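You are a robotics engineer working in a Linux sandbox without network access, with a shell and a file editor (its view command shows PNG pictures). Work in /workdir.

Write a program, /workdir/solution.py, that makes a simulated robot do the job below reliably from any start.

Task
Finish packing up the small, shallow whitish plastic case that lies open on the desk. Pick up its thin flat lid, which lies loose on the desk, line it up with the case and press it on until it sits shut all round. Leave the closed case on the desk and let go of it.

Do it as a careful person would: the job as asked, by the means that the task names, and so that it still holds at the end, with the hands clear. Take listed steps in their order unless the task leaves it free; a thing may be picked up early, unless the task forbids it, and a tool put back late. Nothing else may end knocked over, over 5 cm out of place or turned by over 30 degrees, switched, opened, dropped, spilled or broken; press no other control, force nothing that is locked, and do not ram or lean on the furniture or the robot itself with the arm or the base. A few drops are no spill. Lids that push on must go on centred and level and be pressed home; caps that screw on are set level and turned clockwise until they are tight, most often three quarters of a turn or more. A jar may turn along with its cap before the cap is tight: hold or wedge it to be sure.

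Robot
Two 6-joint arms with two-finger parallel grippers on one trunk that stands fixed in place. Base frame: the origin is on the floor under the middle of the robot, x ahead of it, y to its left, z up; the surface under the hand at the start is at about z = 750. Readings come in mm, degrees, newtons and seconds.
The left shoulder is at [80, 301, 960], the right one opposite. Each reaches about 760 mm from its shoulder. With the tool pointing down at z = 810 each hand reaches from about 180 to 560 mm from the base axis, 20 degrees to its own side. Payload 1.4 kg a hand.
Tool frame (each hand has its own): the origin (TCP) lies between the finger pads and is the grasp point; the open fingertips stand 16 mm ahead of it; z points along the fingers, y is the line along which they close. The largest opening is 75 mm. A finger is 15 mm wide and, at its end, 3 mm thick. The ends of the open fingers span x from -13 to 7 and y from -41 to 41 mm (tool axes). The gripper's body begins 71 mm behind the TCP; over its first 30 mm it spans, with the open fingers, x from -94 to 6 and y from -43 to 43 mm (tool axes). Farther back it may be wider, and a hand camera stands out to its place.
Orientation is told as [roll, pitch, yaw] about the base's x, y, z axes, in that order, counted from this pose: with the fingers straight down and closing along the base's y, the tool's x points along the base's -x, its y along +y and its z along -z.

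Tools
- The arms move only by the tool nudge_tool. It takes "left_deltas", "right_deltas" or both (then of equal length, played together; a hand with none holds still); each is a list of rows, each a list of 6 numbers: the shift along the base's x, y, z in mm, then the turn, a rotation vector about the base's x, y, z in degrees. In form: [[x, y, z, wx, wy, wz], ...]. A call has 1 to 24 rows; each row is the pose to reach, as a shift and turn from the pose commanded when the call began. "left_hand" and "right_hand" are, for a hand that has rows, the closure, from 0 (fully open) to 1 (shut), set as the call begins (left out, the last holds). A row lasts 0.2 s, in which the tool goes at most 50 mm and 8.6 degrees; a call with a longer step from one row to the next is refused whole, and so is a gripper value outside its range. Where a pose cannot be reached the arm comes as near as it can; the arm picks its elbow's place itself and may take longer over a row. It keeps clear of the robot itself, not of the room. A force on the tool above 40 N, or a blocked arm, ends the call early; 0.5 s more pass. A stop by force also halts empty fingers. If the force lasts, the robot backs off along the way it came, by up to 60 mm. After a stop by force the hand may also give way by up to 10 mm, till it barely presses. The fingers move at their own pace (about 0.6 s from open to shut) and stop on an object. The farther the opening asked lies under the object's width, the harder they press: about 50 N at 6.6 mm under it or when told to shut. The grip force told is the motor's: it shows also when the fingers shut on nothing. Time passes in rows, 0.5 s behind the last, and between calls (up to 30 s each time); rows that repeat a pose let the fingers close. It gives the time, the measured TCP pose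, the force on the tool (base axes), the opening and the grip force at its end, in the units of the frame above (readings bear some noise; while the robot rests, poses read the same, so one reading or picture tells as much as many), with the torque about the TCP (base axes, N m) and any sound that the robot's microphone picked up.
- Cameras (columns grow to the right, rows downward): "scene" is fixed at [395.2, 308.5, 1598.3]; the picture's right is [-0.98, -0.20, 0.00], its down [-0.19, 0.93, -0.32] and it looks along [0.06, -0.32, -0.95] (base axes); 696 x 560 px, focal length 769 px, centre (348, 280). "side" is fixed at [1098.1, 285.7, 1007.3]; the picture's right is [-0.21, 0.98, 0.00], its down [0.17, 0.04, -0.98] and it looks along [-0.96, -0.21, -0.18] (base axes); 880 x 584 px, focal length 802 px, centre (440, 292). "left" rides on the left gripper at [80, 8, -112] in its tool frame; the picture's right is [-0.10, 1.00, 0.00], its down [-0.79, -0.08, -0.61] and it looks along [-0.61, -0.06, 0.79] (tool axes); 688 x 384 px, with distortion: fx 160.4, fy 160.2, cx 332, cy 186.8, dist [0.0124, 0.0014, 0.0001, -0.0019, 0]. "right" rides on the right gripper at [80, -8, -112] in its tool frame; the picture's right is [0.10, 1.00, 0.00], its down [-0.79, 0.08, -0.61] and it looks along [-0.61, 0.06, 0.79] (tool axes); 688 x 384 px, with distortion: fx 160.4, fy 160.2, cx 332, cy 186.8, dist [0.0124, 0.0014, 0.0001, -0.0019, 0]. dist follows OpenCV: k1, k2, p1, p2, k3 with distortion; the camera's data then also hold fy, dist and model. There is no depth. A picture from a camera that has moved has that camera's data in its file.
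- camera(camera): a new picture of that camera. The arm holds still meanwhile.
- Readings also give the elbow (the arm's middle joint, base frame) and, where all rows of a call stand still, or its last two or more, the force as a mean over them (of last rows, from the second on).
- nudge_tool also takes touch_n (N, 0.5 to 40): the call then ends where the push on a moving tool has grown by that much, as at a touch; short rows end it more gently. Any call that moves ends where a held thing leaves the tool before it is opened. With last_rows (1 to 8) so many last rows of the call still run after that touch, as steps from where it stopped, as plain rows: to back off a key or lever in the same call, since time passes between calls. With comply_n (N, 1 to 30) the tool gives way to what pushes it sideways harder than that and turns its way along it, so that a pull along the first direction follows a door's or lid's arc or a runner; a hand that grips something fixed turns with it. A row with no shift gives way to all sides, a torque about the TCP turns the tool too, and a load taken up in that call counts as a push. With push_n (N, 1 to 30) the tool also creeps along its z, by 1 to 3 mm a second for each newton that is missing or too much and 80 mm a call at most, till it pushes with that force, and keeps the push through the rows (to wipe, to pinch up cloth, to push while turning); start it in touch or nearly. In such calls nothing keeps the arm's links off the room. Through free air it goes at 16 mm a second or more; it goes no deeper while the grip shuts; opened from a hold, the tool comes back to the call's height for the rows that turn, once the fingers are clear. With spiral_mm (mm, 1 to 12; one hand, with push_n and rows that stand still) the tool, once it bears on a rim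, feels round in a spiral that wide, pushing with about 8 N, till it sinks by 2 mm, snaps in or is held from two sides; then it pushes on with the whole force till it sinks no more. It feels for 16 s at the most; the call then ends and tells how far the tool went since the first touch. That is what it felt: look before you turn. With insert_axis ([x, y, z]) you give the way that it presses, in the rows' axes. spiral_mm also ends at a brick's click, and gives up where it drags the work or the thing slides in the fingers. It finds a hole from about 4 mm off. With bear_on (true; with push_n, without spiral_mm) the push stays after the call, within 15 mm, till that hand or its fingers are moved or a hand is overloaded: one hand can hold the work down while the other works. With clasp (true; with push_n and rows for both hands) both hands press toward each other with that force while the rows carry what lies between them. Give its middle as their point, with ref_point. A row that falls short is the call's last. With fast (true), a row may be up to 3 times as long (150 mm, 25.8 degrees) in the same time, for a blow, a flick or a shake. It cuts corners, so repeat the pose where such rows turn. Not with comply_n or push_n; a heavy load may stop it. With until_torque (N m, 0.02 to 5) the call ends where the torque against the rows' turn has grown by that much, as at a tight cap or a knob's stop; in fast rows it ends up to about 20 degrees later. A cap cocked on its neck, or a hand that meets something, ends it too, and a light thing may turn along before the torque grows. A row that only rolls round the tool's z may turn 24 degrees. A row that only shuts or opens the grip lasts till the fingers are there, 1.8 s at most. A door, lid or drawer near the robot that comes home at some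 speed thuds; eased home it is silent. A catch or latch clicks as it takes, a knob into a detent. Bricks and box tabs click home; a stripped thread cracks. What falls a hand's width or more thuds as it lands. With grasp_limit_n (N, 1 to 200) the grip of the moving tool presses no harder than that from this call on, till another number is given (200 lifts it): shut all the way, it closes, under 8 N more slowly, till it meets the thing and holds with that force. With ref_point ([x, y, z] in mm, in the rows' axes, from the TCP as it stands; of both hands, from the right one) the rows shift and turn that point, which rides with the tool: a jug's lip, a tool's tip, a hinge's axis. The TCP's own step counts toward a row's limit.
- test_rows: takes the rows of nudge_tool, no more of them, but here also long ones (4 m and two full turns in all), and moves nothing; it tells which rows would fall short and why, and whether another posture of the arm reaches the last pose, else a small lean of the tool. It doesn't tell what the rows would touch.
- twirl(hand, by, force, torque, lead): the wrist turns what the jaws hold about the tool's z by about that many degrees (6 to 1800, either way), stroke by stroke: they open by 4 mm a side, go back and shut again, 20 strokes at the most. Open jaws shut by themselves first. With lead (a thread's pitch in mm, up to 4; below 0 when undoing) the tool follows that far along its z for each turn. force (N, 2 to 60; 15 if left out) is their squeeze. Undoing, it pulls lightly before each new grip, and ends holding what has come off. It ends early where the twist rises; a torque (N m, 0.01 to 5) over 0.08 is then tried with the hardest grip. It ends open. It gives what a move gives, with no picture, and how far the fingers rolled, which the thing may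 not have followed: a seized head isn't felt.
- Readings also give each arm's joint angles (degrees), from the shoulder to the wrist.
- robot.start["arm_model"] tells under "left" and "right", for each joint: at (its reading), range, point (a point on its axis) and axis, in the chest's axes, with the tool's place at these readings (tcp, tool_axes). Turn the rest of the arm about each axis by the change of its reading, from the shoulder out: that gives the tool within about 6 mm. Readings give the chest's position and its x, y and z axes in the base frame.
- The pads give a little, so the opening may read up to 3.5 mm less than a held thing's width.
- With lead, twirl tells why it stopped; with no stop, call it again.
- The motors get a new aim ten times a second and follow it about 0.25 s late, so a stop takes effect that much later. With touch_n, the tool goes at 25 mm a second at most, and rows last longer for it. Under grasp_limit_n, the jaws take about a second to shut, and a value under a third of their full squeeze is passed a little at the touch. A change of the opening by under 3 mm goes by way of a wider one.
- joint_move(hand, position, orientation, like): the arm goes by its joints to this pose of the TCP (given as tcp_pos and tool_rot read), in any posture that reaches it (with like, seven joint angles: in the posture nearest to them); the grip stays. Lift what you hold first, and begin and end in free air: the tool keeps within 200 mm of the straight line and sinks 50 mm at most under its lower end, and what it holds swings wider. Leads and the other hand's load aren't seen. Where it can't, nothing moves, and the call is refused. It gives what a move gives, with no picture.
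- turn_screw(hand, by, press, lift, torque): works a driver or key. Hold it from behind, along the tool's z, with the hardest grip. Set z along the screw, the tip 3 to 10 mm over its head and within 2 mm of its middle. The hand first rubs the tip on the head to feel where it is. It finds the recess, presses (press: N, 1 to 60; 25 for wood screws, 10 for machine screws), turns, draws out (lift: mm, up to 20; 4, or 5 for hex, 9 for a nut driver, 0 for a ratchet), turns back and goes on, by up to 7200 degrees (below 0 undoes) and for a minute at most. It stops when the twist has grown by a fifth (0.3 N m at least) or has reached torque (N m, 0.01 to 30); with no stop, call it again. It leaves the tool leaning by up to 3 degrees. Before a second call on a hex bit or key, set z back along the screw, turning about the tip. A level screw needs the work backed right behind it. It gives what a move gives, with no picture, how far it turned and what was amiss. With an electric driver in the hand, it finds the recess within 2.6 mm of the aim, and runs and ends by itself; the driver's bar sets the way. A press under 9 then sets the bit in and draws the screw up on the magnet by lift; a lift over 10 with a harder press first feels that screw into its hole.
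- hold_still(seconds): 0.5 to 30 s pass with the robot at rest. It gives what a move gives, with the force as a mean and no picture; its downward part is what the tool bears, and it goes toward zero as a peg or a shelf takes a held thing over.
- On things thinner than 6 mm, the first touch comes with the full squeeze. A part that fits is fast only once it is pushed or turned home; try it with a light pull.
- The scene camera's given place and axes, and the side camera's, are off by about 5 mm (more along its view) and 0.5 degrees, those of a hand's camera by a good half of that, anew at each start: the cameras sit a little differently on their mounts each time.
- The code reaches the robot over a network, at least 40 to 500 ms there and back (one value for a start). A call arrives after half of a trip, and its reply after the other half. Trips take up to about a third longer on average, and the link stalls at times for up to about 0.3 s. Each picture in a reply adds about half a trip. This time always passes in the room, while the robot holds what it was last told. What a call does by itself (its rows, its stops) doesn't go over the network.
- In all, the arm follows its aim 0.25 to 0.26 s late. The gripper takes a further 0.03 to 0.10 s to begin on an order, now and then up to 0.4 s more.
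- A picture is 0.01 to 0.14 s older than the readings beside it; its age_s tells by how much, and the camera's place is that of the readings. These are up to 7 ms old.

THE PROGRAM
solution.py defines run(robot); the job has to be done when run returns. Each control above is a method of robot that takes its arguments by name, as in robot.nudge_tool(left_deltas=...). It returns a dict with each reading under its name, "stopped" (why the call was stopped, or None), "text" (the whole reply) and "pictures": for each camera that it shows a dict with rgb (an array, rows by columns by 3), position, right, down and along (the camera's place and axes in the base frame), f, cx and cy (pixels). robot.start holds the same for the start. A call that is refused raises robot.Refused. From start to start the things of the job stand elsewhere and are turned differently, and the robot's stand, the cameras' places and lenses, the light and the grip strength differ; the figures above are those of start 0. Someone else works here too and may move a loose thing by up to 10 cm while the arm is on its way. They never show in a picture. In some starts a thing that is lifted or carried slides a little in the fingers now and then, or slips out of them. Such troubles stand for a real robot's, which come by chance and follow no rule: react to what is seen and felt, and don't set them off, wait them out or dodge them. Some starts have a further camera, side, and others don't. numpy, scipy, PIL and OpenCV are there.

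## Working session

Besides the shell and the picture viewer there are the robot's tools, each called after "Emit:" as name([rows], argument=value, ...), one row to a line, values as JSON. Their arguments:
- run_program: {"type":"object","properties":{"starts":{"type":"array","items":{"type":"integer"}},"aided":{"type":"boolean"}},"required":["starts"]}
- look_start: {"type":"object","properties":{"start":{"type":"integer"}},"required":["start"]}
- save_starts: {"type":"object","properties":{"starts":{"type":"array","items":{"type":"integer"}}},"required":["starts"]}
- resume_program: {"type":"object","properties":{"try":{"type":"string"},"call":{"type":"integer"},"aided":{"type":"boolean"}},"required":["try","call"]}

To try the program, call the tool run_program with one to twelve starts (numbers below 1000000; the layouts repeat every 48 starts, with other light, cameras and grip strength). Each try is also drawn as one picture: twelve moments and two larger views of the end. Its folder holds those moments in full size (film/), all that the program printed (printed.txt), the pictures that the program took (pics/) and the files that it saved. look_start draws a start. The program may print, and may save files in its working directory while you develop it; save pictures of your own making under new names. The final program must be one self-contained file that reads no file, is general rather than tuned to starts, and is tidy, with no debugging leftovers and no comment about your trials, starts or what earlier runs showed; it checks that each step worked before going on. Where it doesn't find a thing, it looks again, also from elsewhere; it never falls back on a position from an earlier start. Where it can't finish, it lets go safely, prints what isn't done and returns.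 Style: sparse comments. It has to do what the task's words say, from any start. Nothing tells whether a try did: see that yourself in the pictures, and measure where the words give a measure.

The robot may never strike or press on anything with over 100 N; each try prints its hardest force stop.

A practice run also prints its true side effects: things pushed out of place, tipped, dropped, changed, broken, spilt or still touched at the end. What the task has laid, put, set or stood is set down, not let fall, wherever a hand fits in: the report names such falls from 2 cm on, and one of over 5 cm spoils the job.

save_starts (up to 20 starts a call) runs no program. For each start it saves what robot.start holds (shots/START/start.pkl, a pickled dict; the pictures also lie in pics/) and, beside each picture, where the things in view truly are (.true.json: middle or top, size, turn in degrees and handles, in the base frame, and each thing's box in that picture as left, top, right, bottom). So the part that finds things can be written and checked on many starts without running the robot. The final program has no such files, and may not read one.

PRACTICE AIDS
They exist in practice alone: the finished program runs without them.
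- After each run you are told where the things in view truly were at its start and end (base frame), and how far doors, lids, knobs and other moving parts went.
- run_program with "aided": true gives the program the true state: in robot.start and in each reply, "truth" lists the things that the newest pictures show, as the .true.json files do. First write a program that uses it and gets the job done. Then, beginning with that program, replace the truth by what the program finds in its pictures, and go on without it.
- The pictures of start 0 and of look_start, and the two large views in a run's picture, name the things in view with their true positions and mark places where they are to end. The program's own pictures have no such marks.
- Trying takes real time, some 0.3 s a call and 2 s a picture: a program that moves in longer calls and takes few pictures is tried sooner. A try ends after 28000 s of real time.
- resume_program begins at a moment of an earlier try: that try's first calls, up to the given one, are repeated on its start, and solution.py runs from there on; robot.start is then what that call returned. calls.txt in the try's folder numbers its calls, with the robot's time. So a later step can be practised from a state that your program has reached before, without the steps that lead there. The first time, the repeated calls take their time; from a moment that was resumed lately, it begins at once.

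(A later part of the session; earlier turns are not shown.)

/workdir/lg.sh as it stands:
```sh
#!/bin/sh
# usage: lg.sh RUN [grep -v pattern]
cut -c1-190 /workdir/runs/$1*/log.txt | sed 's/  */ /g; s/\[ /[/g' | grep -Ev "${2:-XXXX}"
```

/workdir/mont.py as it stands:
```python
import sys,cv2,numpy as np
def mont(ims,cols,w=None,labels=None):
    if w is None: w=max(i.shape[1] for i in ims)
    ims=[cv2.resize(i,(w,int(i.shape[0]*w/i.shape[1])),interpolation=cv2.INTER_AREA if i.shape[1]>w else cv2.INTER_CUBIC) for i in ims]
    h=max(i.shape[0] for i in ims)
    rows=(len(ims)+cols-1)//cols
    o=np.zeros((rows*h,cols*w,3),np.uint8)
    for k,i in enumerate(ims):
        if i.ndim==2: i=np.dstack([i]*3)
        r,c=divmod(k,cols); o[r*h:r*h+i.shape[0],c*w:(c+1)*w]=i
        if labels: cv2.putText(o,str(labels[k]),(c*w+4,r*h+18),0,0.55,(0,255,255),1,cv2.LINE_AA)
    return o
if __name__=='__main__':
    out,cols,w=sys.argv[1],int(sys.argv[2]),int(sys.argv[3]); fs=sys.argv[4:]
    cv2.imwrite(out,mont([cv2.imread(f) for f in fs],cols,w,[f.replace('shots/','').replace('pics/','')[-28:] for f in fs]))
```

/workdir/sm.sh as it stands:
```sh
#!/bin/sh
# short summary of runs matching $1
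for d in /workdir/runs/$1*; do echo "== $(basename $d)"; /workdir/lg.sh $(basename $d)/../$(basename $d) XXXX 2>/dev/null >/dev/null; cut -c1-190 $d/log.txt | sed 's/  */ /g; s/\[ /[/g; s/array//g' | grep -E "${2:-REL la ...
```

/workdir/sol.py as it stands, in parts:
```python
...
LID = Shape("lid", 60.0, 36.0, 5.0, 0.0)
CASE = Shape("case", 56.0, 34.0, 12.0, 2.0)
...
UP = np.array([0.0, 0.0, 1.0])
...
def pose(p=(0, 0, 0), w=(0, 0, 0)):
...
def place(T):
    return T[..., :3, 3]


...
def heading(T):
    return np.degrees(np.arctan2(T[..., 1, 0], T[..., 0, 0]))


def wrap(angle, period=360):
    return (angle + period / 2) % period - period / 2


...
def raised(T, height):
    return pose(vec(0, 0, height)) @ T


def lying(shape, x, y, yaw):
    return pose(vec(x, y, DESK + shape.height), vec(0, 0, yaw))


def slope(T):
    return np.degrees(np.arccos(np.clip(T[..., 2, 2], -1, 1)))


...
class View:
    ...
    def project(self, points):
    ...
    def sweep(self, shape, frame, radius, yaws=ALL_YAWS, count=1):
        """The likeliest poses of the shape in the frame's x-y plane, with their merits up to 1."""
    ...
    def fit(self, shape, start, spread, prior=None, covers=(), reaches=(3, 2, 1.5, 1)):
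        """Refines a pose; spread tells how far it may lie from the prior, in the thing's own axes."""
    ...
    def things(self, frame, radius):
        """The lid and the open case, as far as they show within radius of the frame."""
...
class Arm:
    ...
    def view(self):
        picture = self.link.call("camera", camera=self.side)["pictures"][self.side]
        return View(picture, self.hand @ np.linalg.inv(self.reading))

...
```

Emit:
run_program(starts=[11,59,107,155,203,251,299,347], aided=true)

```text
start 11: the program ran to its end; ended at 141 s after 72 calls; force stops 0; side effects: none; picture: runs/026_start11/film.png
truly, at the start (base frame, mm): small plastic case middle [547.0, -62.0, 756.0], turned 45.0 degrees; plastic case lid middle [474.0, -49.0, 752.0], turned -135.0 degrees; pen middle [573.0, -219.0, 755.0], turned -65.0 degrees; stubby screwdriver middle [629.0, -148.0, 766.0], turned -25.0 degrees
truly, at the end (base frame, mm): small plastic case middle [454.0, -127.0, 756.0], turned 24.0 degrees; kitchen scale middle [283.0, -594.0, 759.0], turned -135.0 degrees; kitchen scale tare button middle [183.0, -572.0, 769.0], slid to -0.0 (shut 0.0, open 2.0); cereal bowl middle [530.0, -544.0, 784.0], turned -135.0 degrees; dock power button middle [489.0, -645.0, 802.0], slid to -0.0 (shut 0.0, open 2.0); dock copy button middle [433.0, -701.0, 802.0], slid to -0.0 (shut 0.0, open 2.0); drive dock middle [481.0, -693.0, 776.0], turned -135.0 degrees; computer mouse middle [651.0, -396.0, 769.0], turned -129.0 degrees; pen middle [573.0, -219.0, 755.0], turned -65.0 degrees; plastic case lid middle [444.0, -95.0, 757.0], turned -155.0 degrees
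truly, parts that move: kitchen scale tare button slides from 0 (shut) to 2 (open) mm: -0 at the start, -0 to -0 on the way, -0 at the end; dock power button slides from 0 (shut) to 2 (open) mm: -0 at the start, -0 to -0 on the way, -0 at the end; dock copy button slides from 0 (shut) to 2 (open) mm: -0 at the start, -0 to -0 on the way, -0 at the end; right control key slides from 0 (shut) to 4 (open) mm: -0 at the start, -0 to -0 on the way, -0 at the end; menu key slides from 0 (shut) to 4 (open) mm: -0 at the start, -0 to -0 on the way, -0 at the end; function key slides from 0 (shut) to 4 (open) mm: -0 at the start, -0 to -0 on the way, -0 at the end; right alt key slides from 0 (shut) to 4 (open) mm: -0 at the start, -0 to -0 on the way, -0 at the end; right shift key slides from 0 (shut) to 4 (open) mm: -0 at the start, -0 to -0 on the way, -0 at the end

start 59: the program ran to its end; ended at 60 s after 31 calls; force stops 0; side effects: none; picture: runs/026_start59/film.png
truly, at the start (base frame, mm): small plastic case middle [547.0, -62.0, 756.0], turned 45.0 degrees; plastic case lid middle [474.0, -49.0, 752.0], turned -135.0 degrees; pen middle [573.0, -219.0, 755.0], turned -65.0 degrees; stubby screwdriver middle [629.0, -148.0, 766.0], turned -25.0 degrees; right control key middle [709.0, -276.0, 775.0], slid to -0.0 (shut 0.0, open 4.0); computer mouse middle [651.0, -396.0, 769.0], turned -129.0 degrees; menu key middle [723.0, -258.0, 775.0], slid to -0.0 (shut 0.0, open 4.0); function key middle [738.0, -239.0, 775.0], slid to -0.0 (shut 0.0, open 4.0); right shift key middle [732.0, -277.0, 776.0], slid to -0.0 (shut 0.0, open 4.0); right alt key middle [752.0, -220.0, 775.0], slid to -0.0 (shut 0.0, open 4.0); cereal bowl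 middle [530.0, -544.0, 784.0], turned -135.0 degrees; slash key middle [754.0, -249.0, 775.0], slid to -0.0 (shut 0.0, open 4.0); enter key middle [744.0, -292.0, 776.0], slid to -0.0 (shut 0.0, open 4.0)
truly, at the end (base frame, mm): small plastic case middle [547.0, -61.0, 756.0], turned 45.0 degrees; kitchen scale middle [283.0, -594.0, 759.0], turned -135.0 degrees; kitchen scale tare button middle [183.0, -572.0, 769.0], slid to -0.0 (shut 0.0, open 2.0); cereal bowl middle [530.0, -544.0, 784.0], turned -135.0 degrees; dock power button middle [489.0, -645.0, 802.0], slid to -0.0 (shut 0.0, open 2.0); dock copy button middle [433.0, -701.0, 802.0], slid to -0.0 (shut 0.0, open 2.0); drive dock middle [481.0, -693.0, 776.0], turned -135.0 degrees; computer mouse middle [651.0, -396.0, 769.0], turned -129.0 degrees; pen middle [573.0, -219.0, 755.0], turned -65.0 degrees
truly, parts that move: right control key slides from 0 (shut) to 4 (open) mm: -0 at the start, -0 to -0 on the way, -0 at the end; menu key slides from 0 (shut) to 4 (open) mm: -0 at the start, -0 to -0 on the way, -0 at the end; function key slides from 0 (shut) to 4 (open) mm: -0 at the start, -0 to -0 on the way, -0 at the end; right shift key slides from 0 (shut) to 4 (open) mm: -0 at the start, -0 to -0 on the way, -0 at the end; right alt key slides from 0 (shut) to 4 (open) mm: -0 at the start, -0 to -0 on the way, -0 at the end; slash key slides from 0 (shut) to 4 (open) mm: -0 at the start, -0 to -0 on the way, -0 at the end; enter key slides from 0 (shut) to 4 (open) mm: -0 at the start, -0 to -0 on the way, -0 at the end; kitchen scale tare button slides from 0 (shut) to 2 (open) mm: -0 at the start, -0 to -0 on the way, -0 at the end

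start 107: the program ran to its end; ended at 58 s after 31 calls; force stops 0; side effects: none; picture: runs/026_start107/film.png
truly, at the start (base frame, mm): small plastic case middle [547.0, -62.0, 756.0], turned 45.0 degrees; plastic case lid middle [474.0, -49.0, 752.0], turned -135.0 degrees; pen middle [573.0, -219.0, 755.0], turned -65.0 degrees; stubby screwdriver middle [629.0, -148.0, 766.0], turned -25.0 degrees; computer mouse middle [651.0, -396.0, 769.0], turned -129.0 degrees; right control key middle [709.0, -276.0, 775.0], slid to -0.0 (shut 0.0, open 4.0); menu key middle [723.0, -258.0, 775.0], slid to -0.0 (shut 0.0, open 4.0); function key middle [738.0, -239.0, 775.0], slid to -0.0 (shut 0.0, open 4.0); right shift key middle [732.0, -277.0, 776.0], slid to -0.0 (shut 0.0, open 4.0); cereal bowl middle [530.0, -544.0, 784.0], turned -135.0 degrees
truly, at the end (base frame, mm): small plastic case middle [547.0, -62.0, 756.0], turned 45.0 degrees; kitchen scale middle [283.0, -594.0, 759.0], turned -135.0 degrees; kitchen scale tare button middle [183.0, -572.0, 769.0], slid to -0.0 (shut 0.0, open 2.0); cereal bowl middle [530.0, -544.0, 784.0], turned -135.0 degrees; dock power button middle [489.0, -645.0, 802.0], slid to -0.0 (shut 0.0, open 2.0); dock copy button middle [433.0, -701.0, 802.0], slid to -0.0 (shut 0.0, open 2.0); drive dock middle [481.0, -693.0, 776.0], turned -135.0 degrees; computer mouse middle [651.0, -396.0, 769.0], turned -129.0 degrees; pen middle [573.0, -219.0, 755.0], turned -65.0 degrees
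truly, parts that move: right control key slides from 0 (shut) to 4 (open) mm: -0 at the start, -0 to -0 on the way, -0 at the end; menu key slides from 0 (shut) to 4 (open) mm: -0 at the start, -0 to -0 on the way, -0 at the end; function key slides from 0 (shut) to 4 (open) mm: -0 at the start, -0 to -0 on the way, -0 at the end; right shift key slides from 0 (shut) to 4 (open) mm: -0 at the start, -0 to -0 on the way, -0 at the end; kitchen scale tare button slides from 0 (shut) to 2 (open) mm: -0 at the start, -0 to -0 on the way, -0 at the end; dock power button slides from 0 (shut) to 2 (open) mm: -0 at the start, -0 to -0 on the way, -0 at the end; dock copy button slides from 0 (shut) to 2 (open) mm: -0 at the start, -0 to -0 on the way, -0 at the end; right alt key slides from 0 (shut) to 4 (open) mm: -0 at the start, -0 to -0 on the way, -0 at the end

start 155: the program ran to its end; ended at 60 s after 31 calls; force stops 0; side effects: none; picture: runs/026_start155/film.png
truly, at the start (base frame, mm): small plastic case middle [547.0, -62.0, 756.0], turned 45.0 degrees; plastic case lid middle [474.0, -49.0, 752.0], turned -135.0 degrees; pen middle [573.0, -219.0, 755.0], turned -65.0 degrees; stubby screwdriver middle [629.0, -148.0, 766.0], turned -25.0 degrees
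truly, at the end (base frame, mm): small plastic case middle [547.0, -62.0, 756.0], turned 45.0 degrees; kitchen scale middle [283.0, -594.0, 759.0], turned -135.0 degrees; kitchen scale tare button middle [183.0, -572.0, 769.0], slid to -0.0 (shut 0.0, open 2.0); cereal bowl middle [530.0, -544.0, 784.0], turned -135.0 degrees; dock copy button middle [433.0, -701.0, 802.0], slid to -0.0 (shut 0.0, open 2.0); drive dock middle [481.0, -693.0, 776.0], turned -135.0 degrees; computer mouse middle [651.0, -396.0, 769.0], turned -129.0 degrees; pen middle [573.0, -219.0, 755.0], turned -65.0 degrees
truly, parts that move: dock power button slides from 0 (shut) to 2 (open) mm: -0 at the start, -0 to -0 on the way, -0 at the end; dock copy button slides from 0 (shut) to 2 (open) mm: -0 at the start, -0 to -0 on the way, -0 at the end; right control key slides from 0 (shut) to 4 (open) mm: -0 at the start, -0 to -0 on the way, -0 at the end; menu key slides from 0 (shut) to 4 (open) mm: -0 at the start, -0 to -0 on the way, -0 at the end; function key slides from 0 (shut) to 4 (open) mm: -0 at the start, -0 to -0 on the way, -0 at the end; right alt key slides from 0 (shut) to 4 (open) mm: -0 at the start, -0 to -0 on the way, -0 at the end; right shift key slides from 0 (shut) to 4 (open) mm: -0 at the start, -0 to -0 on the way, -0 at the end; slash key slides from 0 (shut) to 4 (open) mm: -0 at the start, -0 to -0 on the way, -0 at the end

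start 203: the program ran to its end; ended at 73 s after 38 calls; force stops 0; side effects: none; picture: runs/026_start203/film.png
truly, at the start (base frame, mm): small plastic case middle [547.0, -62.0, 756.0], turned 45.0 degrees; plastic case lid middle [474.0, -49.0, 752.0], turned -135.0 degrees; pen middle [573.0, -219.0, 755.0], turned -65.0 degrees; stubby screwdriver middle [629.0, -148.0, 766.0], turned -25.0 degrees; right control key middle [709.0, -276.0, 775.0], slid to -0.0 (shut 0.0, open 4.0); computer mouse middle [651.0, -396.0, 769.0], turned -129.0 degrees; menu key middle [723.0, -258.0, 775.0], slid to -0.0 (shut 0.0, open 4.0); function key middle [738.0, -239.0, 775.0], slid to -0.0 (shut 0.0, open 4.0); right shift key middle [732.0, -277.0, 776.0], slid to -0.0 (shut 0.0, open 4.0); right alt key middle [752.0, -220.0, 775.0], slid to -0.0 (shut 0.0, open 4.0); cereal bowl middle [530.0, -544.0, 784.0], turned -135.0 degrees; slash key middle [754.0, -249.0, 775.0], slid to -0.0 (shut 0.0, open 4.0); enter key middle [744.0, -292.0, 776.0], slid to -0.0 (shut 0.0, open 4.0); full stop key middle [766.0, -234.0, 775.0], slid to -0.0 (shut 0.0, open 4.0); quote key middle [763.0, -268.0, 776.0], slid to -0.0 (shut 0.0, open 4.0)
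truly, at the end (base frame, mm): small plastic case middle [497.0, -123.0, 756.0], turned 44.0 degrees; kitchen scale middle [283.0, -594.0, 759.0], turned -135.0 degrees; kitchen scale tare button middle [183.0, -572.0, 769.0], slid to -0.0 (shut 0.0, open 2.0); cereal bowl middle [530.0, -544.0, 784.0], turned -135.0 degrees; dock copy button middle [433.0, -701.0, 802.0], slid to -0.0 (shut 0.0, open 2.0); drive dock middle [481.0, -693.0, 776.0], turned -135.0 degrees; computer mouse middle [651.0, -396.0, 769.0], turned -129.0 degrees; pen middle [573.0, -219.0, 755.0], turned -65.0 degrees; plastic case lid middle [501.0, -116.0, 765.0], turned -145.0 degrees
truly, parts that move: right control key slides from 0 (shut) to 4 (open) mm: -0 at the start, -0 to -0 on the way, -0 at the end; menu key slides from 0 (shut) to 4 (open) mm: -0 at the start, -0 to -0 on the way, -0 at the end; function key slides from 0 (shut) to 4 (open) mm: -0 at the start, -0 to -0 on the way, -0 at the end; right shift key slides from 0 (shut) to 4 (open) mm: -0 at the start, -0 to -0 on the way, -0 at the end; right alt key slides from 0 (shut) to 4 (open) mm: -0 at the start, -0 to -0 on the way, -0 at the end; slash key slides from 0 (shut) to 4 (open) mm: -0 at the start, -0 to -0 on the way, -0 at the end; enter key slides from 0 (shut) to 4 (open) mm: -0 at the start, -0 to -0 on the way, -0 at the end; full stop key slides from 0 (shut) to 4 (open) mm: -0 at the start, -0 to -0 on the way, -0 at the end

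start 251: the program ran to its end; ended at 67 s after 31 calls; force stops 0; side effects: none; picture: runs/026_start251/film.png
truly, at the start (base frame, mm): small plastic case middle [547.0, -61.0, 756.0], turned 45.0 degrees; plastic case lid middle [474.0, -49.0, 752.0], turned -135.0 degrees; pen middle [573.0, -219.0, 755.0], turned -65.0 degrees; stubby screwdriver middle [629.0, -148.0, 766.0], turned -25.0 degrees
truly, at the end (base frame, mm): small plastic case middle [547.0, -61.0, 756.0], turned 45.0 degrees; kitchen scale middle [283.0, -594.0, 759.0], turned -135.0 degrees; kitchen scale tare button middle [183.0, -572.0, 769.0], slid to -0.0 (shut 0.0, open 2.0); cereal bowl middle [530.0, -544.0, 784.0], turned -135.0 degrees; dock power button middle [489.0, -645.0, 802.0], slid to -0.0 (shut 0.0, open 2.0); dock copy button middle [433.0, -701.0, 802.0], slid to -0.0 (shut 0.0, open 2.0); drive dock middle [481.0, -693.0, 776.0], turned -135.0 degrees; computer mouse middle [651.0, -396.0, 769.0], turned -129.0 degrees; pen middle [573.0, -219.0, 755.0], turned -65.0 degrees
truly, parts that move: kitchen scale tare button slides from 0 (shut) to 2 (open) mm: -0 at the start, -0 to -0 on the way, -0 at the end; dock power button slides from 0 (shut) to 2 (open) mm: -0 at the start, -0 to -0 on the way, -0 at the end; dock copy button slides from 0 (shut) to 2 (open) mm: -0 at the start, -0 to -0 on the way, -0 at the end; right control key slides from 0 (shut) to 4 (open) mm: -0 at the start, -0 to -0 on the way, -0 at the end; menu key slides from 0 (shut) to 4 (open) mm: -0 at the start, -0 to -0 on the way, -0 at the end; function key slides from 0 (shut) to 4 (open) mm: -0 at the start, -0 to -0 on the way, -0 at the end; right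 alt key slides from 0 (shut) to 4 (open) mm: -0 at the start, -0 to -0 on the way, -0 at the end; right shift key slides from 0 (shut) to 4 (open) mm: -0 at the start, -0 to -0 on the way, -0 at the end

start 299: the program ran to its end; ended at 62 s after 31 calls; force stops 0; side effects: none; picture: runs/026_start299/film.png
truly, at the start (base frame, mm): small plastic case middle [547.0, -61.0, 756.0], turned 45.0 degrees; plastic case lid middle [474.0, -49.0, 752.0], turned -135.0 degrees; pen middle [573.0, -219.0, 755.0], turned -65.0 degrees; stubby screwdriver middle [629.0, -148.0, 766.0], turned -25.0 degrees
truly, at the end (base frame, mm): small plastic case middle [547.0, -61.0, 756.0], turned 45.0 degrees; kitchen scale middle [283.0, -594.0, 759.0], turned -135.0 degrees; kitchen scale tare button middle [183.0, -572.0, 769.0], slid to -0.0 (shut 0.0, open 2.0); cereal bowl middle [530.0, -544.0, 784.0], turned -135.0 degrees; drive dock middle [481.0, -693.0, 776.0], turned -135.0 degrees; computer mouse middle [651.0, -396.0, 769.0], turned -129.0 degrees; pen middle [573.0, -219.0, 755.0], turned -65.0 degrees
truly, parts that move: kitchen scale tare button slides from 0 (shut) to 2 (open) mm: -0 at the start, -0 to -0 on the way, -0 at the end; dock power button slides from 0 (shut) to 2 (open) mm: -0 at the start, -0 to -0 on the way, -0 at the end; dock copy button slides from 0 (shut) to 2 (open) mm: -0 at the start, -0 to -0 on the way, -0 at the end; right control key slides from 0 (shut) to 4 (open) mm: -0 at the start, -0 to -0 on the way, -0 at the end; menu key slides from 0 (shut) to 4 (open) mm: -0 at the start, -0 to -0 on the way, -0 at the end; function key slides from 0 (shut) to 4 (open) mm: -0 at the start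, -0 to -0 on the way, -0 at the end; right alt key slides from 0 (shut) to 4 (open) mm: -0 at the start, -0 to -0 on the way, -0 at the end; right shift key slides from 0 (shut) to 4 (open) mm: -0 at the start, -0 to -0 on the way, -0 at the end

start 347: the program ran to its end; ended at 61 s after 31 calls; force stops 0; side effects: none; picture: runs/026_start347/film.png
truly, at the start (base frame, mm): small plastic case middle [547.0, -62.0, 756.0], turned 45.0 degrees; plastic case lid middle [474.0, -49.0, 752.0], turned -135.0 degrees; pen middle [573.0, -219.0, 755.0], turned -65.0 degrees; stubby screwdriver middle [629.0, -148.0, 766.0], turned -25.0 degrees
truly, at the end (base frame, mm): small plastic case middle [547.0, -62.0, 756.0], turned 45.0 degrees; kitchen scale middle [283.0, -594.0, 759.0], turned -135.0 degrees; kitchen scale tare button middle [183.0, -572.0, 769.0], slid to -0.0 (shut 0.0, open 2.0); cereal bowl middle [530.0, -544.0, 784.0], turned -135.0 degrees; dock copy button middle [433.0, -701.0, 802.0], slid to -0.0 (shut 0.0, open 2.0); drive dock middle [481.0, -693.0, 776.0], turned -135.0 degrees; computer mouse middle [651.0, -396.0, 769.0], turned -129.0 degrees; pen middle [573.0, -219.0, 755.0], turned -65.0 degrees
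truly, parts that move: kitchen scale tare button slides from 0 (shut) to 2 (open) mm: -0 at the start, -0 to -0 on the way, -0 at the end; dock power button slides from 0 (shut) to 2 (open) mm: -0 at the start, -0 to -0 on the way, -0 at the end; dock copy button slides from 0 (shut) to 2 (open) mm: -0 at the start, -0 to -0 on the way, -0 at the end; space key slides from 0 (shut) to 4 (open) mm: -0 at the start, -0 to -0 on the way, -0 at the end; left alt key slides from 0 (shut) to 4 (open) mm: -0 at the start, -0 to -0 on the way, -0 at the end; system key slides from 0 (shut) to 4 (open) mm: -0 at the start, -0 to -0 on the way, -0 at the end; z key slides from 0 (shut) to 4 (open) mm: -0 at the start, -0 to -0 on the way, -0 at the end; left control key slides from 0 (shut) to 4 (open) mm: -0 at the start, -0 to -0 on the way, -0 at the end
```

```bash
cd /workdir && ./sm.sh 026 'DROP|SETBACK|relocate|direct|!!|survey|TRUTH' | sed "s/755. , //; s/762. , //; s/; the commanded pose is now the measured one//" | cut -c1-130; python3 - <<'E'
import pickle,sys,cv2,glob,numpy as np
from mont import mont
from sol import *
ims=[];lab=[]
for d in sorted(glob.glob('runs/026*')):
    P=pickle.load(open(d+'/pics.pkl','rb'))
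    for i in(-4,-2,-1):
        _,cam,st=P[i];p=st['pictures'][cam];im=p['rgb'][...,::-1]
        t={x['name']:x for x in st['truth']}
        u,v=View(p).project(np.array(t['small plastic case']['centre'])).astype(int)
        R=60 if cam!='scene' else 50
        ims.append(im[v-R:v+R,u-R:u+R]);lab.append(f'{d[14:]}:{cam}')
cv2.imwrite('v/c.png',mont(ims,6,220,lab))
E
```

```text
== 026_start107
survey {'lid': ([470.2, -49.7, 45. ]), 'case': ([543. , -61.7, 45. ])}
direct right [0. 20. -0.] 23
DROP 10 2
SETBACK dropped
survey {'lid': ([547.6, -51.9, 50. ])}
 TRUTH [([547.0, -62.0, 756.0], 45.0, 0)]
 TRUTH [([547.0, -62.0, 756.0], 45.0, 0), ([546.0, -53.0, 765.0], -131.0, 0)]
== 026_start11
survey {'lid': ([473.7, -53.2, 45. ]), 'case': ([545.2, -63.8, 45. ])}
direct right [0. 20. -0.] 23
SETBACK the case is out of reach for this grip on the lid
survey {'lid': ([468.8, -51.1, 45. ]), 'case': ([617.5, -55.9, 52. ])}
relocate case right [0. 36. -0.] [450. -135. 762.] 22.9464694049321
survey {'lid': ([468.8, -51.1, 45. ]), 'case': ([455.4, -127.9, 25. ])}
direct right [0. 6. -0.] 7
DROP 20 1
SETBACK dropped
survey {'lid': ([445.1, -96.3, 25. ])}
 TRUTH [([454.0, -127.0, 756.0], 24.0, 0), ([444.0, -95.0, 757.0], -155.0, 20)]
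 TRUTH [([454.0, -127.0, 756.0], 24.0, 0), ([444.0, -95.0, 757.0], -155.0, 20)]
== 026_start155
survey {'lid': ([473. , -46.9, 45. ]), 'case': ([546.6, -58.2, 45. ])}
direct right [0. 20. -0.] 23
DROP 32 -1
SETBACK dropped
survey {'lid': ([523.4, -34.1, 50. ])}
 TRUTH [([547.0, -62.0, 756.0], 45.0, 0)]
 TRUTH [([547.0, -62.0, 756.0], 45.0, 0), ([522.0, -37.0, 757.0], -130.0, 21)]
== 026_start203
survey {'lid': ([472.3, -47.6, 45. ]), 'case': ([543.7, -59.6, 45. ])}
direct right [0. 20. -0.] 23
DROP 5 4
SETBACK dropped
survey {'lid': ([501.4, -115.6, 35. ])}
 TRUTH [([497.0, -123.0, 756.0], 44.0, 0), ([501.0, -116.0, 765.0], -145.0, 0)]
 TRUTH [([497.0, -123.0, 756.0], 44.0, 0), ([501.0, -116.0, 765.0], -145.0, 0)]
== 026_start251
survey {'lid': ([472.3, -50.4, 45. ]), 'case': ([545.9, -61.7, 45. ])}
direct right [0. 20. -0.] 23
DROP 2 -1
SETBACK dropped
survey {'lid': ([551.5, -61.7, 45. ])}
 TRUTH [([547.0, -61.0, 756.0], 45.0, 0)]
 TRUTH [([547.0, -61.0, 756.0], 45.0, 0), ([547.0, -61.0, 765.0], -133.0, 0)]
== 026_start299
survey {'lid': ([469.5, -44.8, 45. ]), 'case': ([542.3, -56.8, 45. ])}
direct right [0. 20. -0.] 23
DROP 42 1
SETBACK dropped
survey {'lid': ([518.3, -27.1, 45. ]), 'case': ([543.7, -56.8, 45. ])}
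 TRUTH [([547.0, -61.0, 756.0], 45.0, 0)]
 TRUTH [([547.0, -61.0, 756.0], 45.0, 0), ([523.0, -32.0, 752.0], -136.0, 0)]
== 026_start347
survey {'lid': ([475.1, -51.8, 45. ]), 'case': ([547.3, -63.1, 45. ])}
direct right [0. 20. -0.] 23
DROP 12 0
SETBACK dropped
survey {'lid': ([541.2, -47.5, 30. ])}
 TRUTH [([547.0, -62.0, 756.0], 45.0, 0)]
 TRUTH [([547.0, -62.0, 756.0], 45.0, 0), ([542.0, -49.0, 765.0], -150.0, 0)]
== 026_start59
survey {'lid': ([479.4, -46.2, 45. ]), 'case': ([552.9, -57.5, 45. ])}
direct right [0. 22. -0.] 25
DROP 0 -2
SETBACK dropped
survey {'lid': ([556.5, -58.2, 45. ])}
 TRUTH [([547.0, -61.0, 756.0], 45.0, 0)]
 TRUTH [([547.0, -61.0, 756.0], 45.0, 0), ([547.0, -62.0, 765.0], -133.0, 0)]
```

View /workdir/v/c.png

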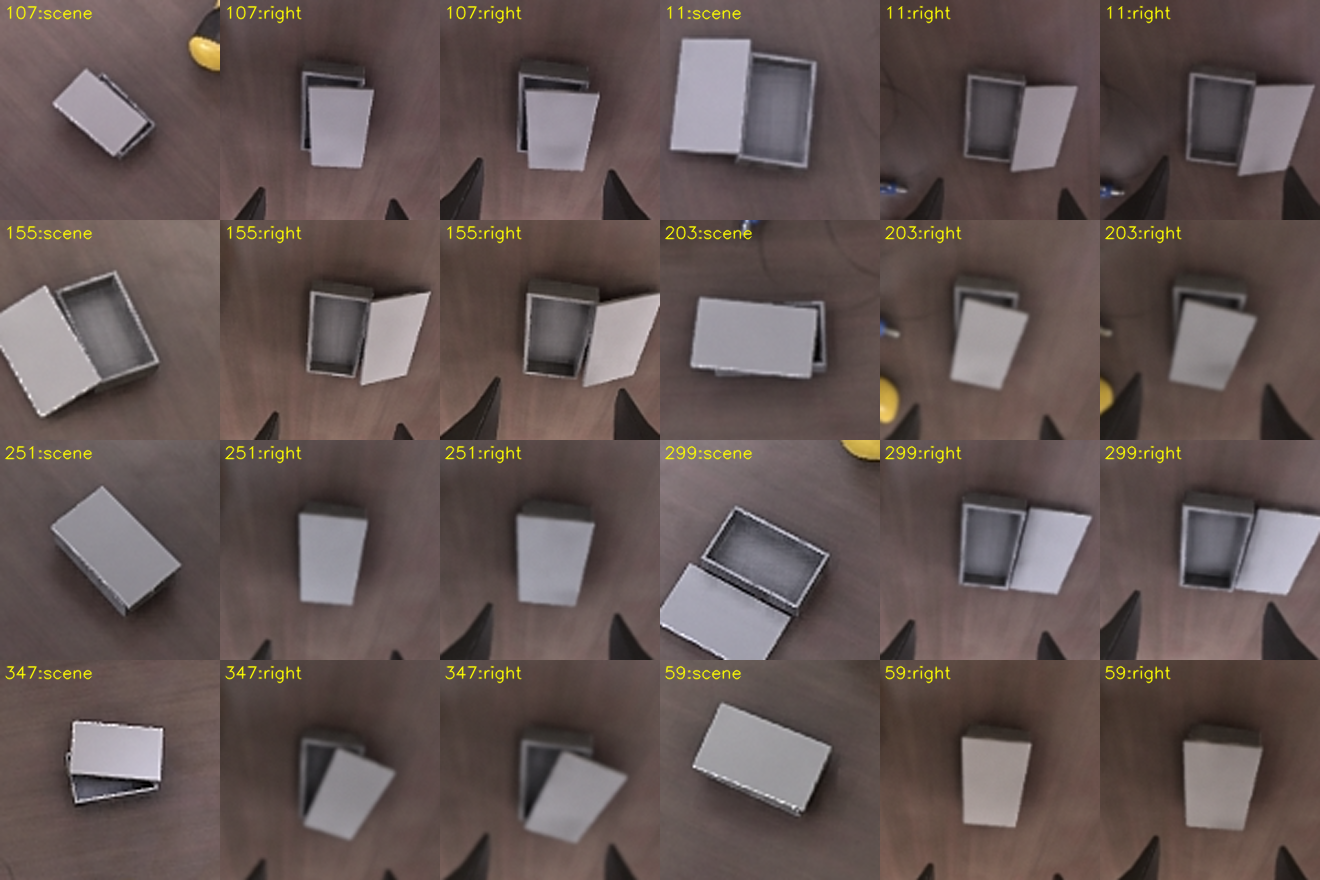

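```bash
cd /workdir && cat > t9.py <<'E'
import pickle,glob,time
from sol import *
np.set_printoptions(precision=1,suppress=True,linewidth=200)
def askew(view,guess):
    leans=[(0,0,0),(20,0,0),(-20,0,0),(0,12,0),(0,-12,0)]
    rough=sorted((view.sweep(LID,guess@pose(UP*z,lean),25,range(-12,13,4))[0] for z in(-4,6,16) for lean in leans),key=lambda r:-r[0])
    return rough[0][0],max((view.fit(LID,T,[15,15,12,6,6,8]) for _,T in rough[:3]),key=lambda f:f[1])
for d in sorted(glob.glob('runs/026*')):
    P=pickle.load(open(d+'/pics.pkl','rb'))
    guess=View(P[-4][2]['pictures']['scene']).things(lying(LID,560,50,0),330)[LID]
    for i in(-2,-1):
        _,cam,st=P[i];v=View(st['pictures'][cam]);t={x['name']:x for x in st['truth']}['plastic case lid'];t0=time.time()
        r,(T,q)=askew(v,guess)
        print(d,round(r,2),round(q,2),place(T)-t['centre'],round(wrap(heading(T)-t['yaw'],180)),round(slope(T)),t['tilt'],round(time.time()-t0,1))
E
python3 t9.py
cat > t10.py <<'E'
# how well does things() do on first-look hand pictures
import pickle,glob,time
from sol import *
np.set_printoptions(precision=0,suppress=True,linewidth=200)
for d in sorted(glob.glob('runs/025*')):
    P=pickle.load(open(d+'/pics.pkl','rb'))
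    for k,(_,cam,st) in enumerate(P):
        if cam in('left','right') and P[k-1][1]=='scene':
            v=View(st['pictures'][cam]);t={x['name']:x for x in st['truth']};at=np.array(st[cam+'_tcp_pos']);o=[]
            f={}
            for z in (0,-8,8): f={**v.things(raised(lying(LID,*at[:2],0),z),135),**f};o.append(''.join(s.name[0] for s in f))
            s=''
            for sh,n in((LID,'plastic case lid'),(CASE,'small plastic case')):
                if n in t and np.hypot(*(t[n]['centre']-at)[:2])<135: s+=f" {sh.name} d{np.hypot(*(t[n]['centre']-at)[:2]):.0f} "+(str((place(f[sh])-t[n]['centre'])[:2]) if sh in f else 'MISS')
                elif sh in f: s+=' FALSE '+sh.name
            print(d[9:],k,cam,round(at[2]-750),o,s)
E
python3 t10.py
```

```text
runs/026_start107 1.0 1.0 [ 0.  -2.   5.4] -1 2 0 0.7
runs/026_start107 1.0 0.98 [ 0.2 -1.6  5.1] -1 2 0 0.8
runs/026_start11 1.0 1.0 [3.2 3.1 0.3] -1 23 20 0.8
runs/026_start11 1.0 1.0 [ 2.7  6.2 -1.9] -1 22 20 0.8
runs/026_start155 1.0 1.0 [ 0.6  4.7 -0.6] -1 23 21 0.8
runs/026_start155 1.0 1.0 [0.4 3.9 0.7] -1 23 21 0.8
runs/026_start203 1.0 1.0 [ 0.5 -6.   4.3] -1 3 0 0.8
runs/026_start203 1.0 1.0 [ 0.5 -4.8  3.3] -1 2 0 0.8
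runs/026_start251 1.0 1.0 [0.4 0.6 4.3] -2 3 0 0.8
runs/026_start251 1.0 1.0 [0.3 1.4 3.7] -2 2 0 0.8
runs/026_start299 0.99 1.0 [-0.3 -3.5  1.1] -1 2 0 0.7
runs/026_start299 0.99 0.99 [-1.7 -0.9  1.4] -1 3 0 0.8
runs/026_start347 1.0 1.0 [3.4 0.3 6.5] -2 2 0 0.7
runs/026_start347 1.0 1.0 [2.4 2.1 5.6] -2 2 0 0.7
runs/026_start59 1.0 1.0 [0.7 3.8 3.8] -1 3 0 0.8
runs/026_start59 1.0 1.0 [-0.8  6.3  3.4] -1 2 0 0.8
start10 1 left 115 ['l', 'l', 'lc']  lid d86 [ 3. -8.] case d16 [-0. -5.]
start10 5 right 109 ['l', 'l', 'l']  lid d33 [-4. -6.] case d21 MISS
start10 9 right 103 ['l', 'l', 'l']  lid d33 [-4. -6.] case d22 MISS
start10 13 left 116 ['l', 'l', 'l']  lid d35 [  6. -12.] case d22 MISS
start10 17 right 79 ['lc', 'lc', 'cl']  lid d7 [-10.  -9.] case d91 [-15.  -5.]
start10 34 right 80 ['lc', 'lc', 'cl']  lid d7 [-10. -12.] case d93 [-14.  -7.]
start2 1 left 114 ['', '', '']  case d9 MISS
start2 3 left 111 ['', '', '']  case d11 MISS
start2 7 right 85 ['l', 'l', 'l']  lid d9 [ 3. -1.] case d102 MISS
start2 11 right 82 ['l', 'l', 'l']  lid d10 [3. 2.] case d105 MISS
start20 1 right 102 ['c', 'c', 'c']  case d4 [-8.  1.]
start20 7 right 109 ['c', 'c', 'c']  case d10 [-5.  1.]
start20 11 right 84 ['lc', 'lc', 'lc']  lid d3 [-6. -2.] case d96 [-11.  -1.]
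start26 1 left 97 ['c', 'c', 'c']  case d13 [2. 3.]
start26 7 left 93 ['c', 'c', 'c']  case d12 [4. 5.]
start26 13 left 110 ['c', 'c', 'c']  case d11 [3. 4.]
start26 17 left 81 ['lc', 'lc', 'lc']  lid d8 [3. 1.] case d105 [ 7. -3.]
start27 1 left 94 ['c', 'c', 'c']  case d5 [ 6. -0.]
start27 5 left 94 ['c', 'c', 'c']  case d2 [6. 0.]
start27 9 right 84 ['lc', 'lc', 'lc']  lid d3 [-0.  0.] case d87 [1. 2.]
start30 1 left 103 ['', '', 'c']  case d9 [-4. -2.]
start30 7 left 105 ['', '', 'c']  case d10 [-2. -1.]
start30 13 left 116 ['c', 'c', 'c']  case d13 [-0. -2.]
start30 17 right 86 ['lc', 'lc', 'lc']  lid d8 [ 0. -1.] case d92 [ 1. -3.]
start31 1 left 96 ['c', 'c', 'c']  case d11 [-17.  -5.]
start31 7 left 103 ['c', 'c', 'c']  case d17 [-18.   1.]
start31 11 right 86 ['l', 'l', 'l']  lid d4 [-2. -6.] case d117 MISS
start31 15 left 75 ['lc', 'lc', 'lc']  lid d5 [-8.  7.] case d94 [-15.   5.]
start4 1 left 112 ['c', 'c', 'c']  case d13 [0. 3.]
start4 5 right 86 ['l', 'l', 'l']  lid d7 [ 2. -2.] case d83 MISS
start4 9 right 88 ['l', 'l', 'l']  lid d7 [ 1. -2.] case d60 MISS
start5 1 left 111 ['', '', 'lc']  FALSE lid case d13 [1. 4.]
start5 5 right 86 ['lc', 'lc', 'lc']  lid d8 [1. 2.] case d96 [1. 6.]
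start9 1 left 111 ['c', 'c', 'c']  case d7 [-4. -1.]
start9 5 left 88 ['lc', 'lc', 'lc']  lid d1 [-2. -0.] case d98 [-2. -0.]
```

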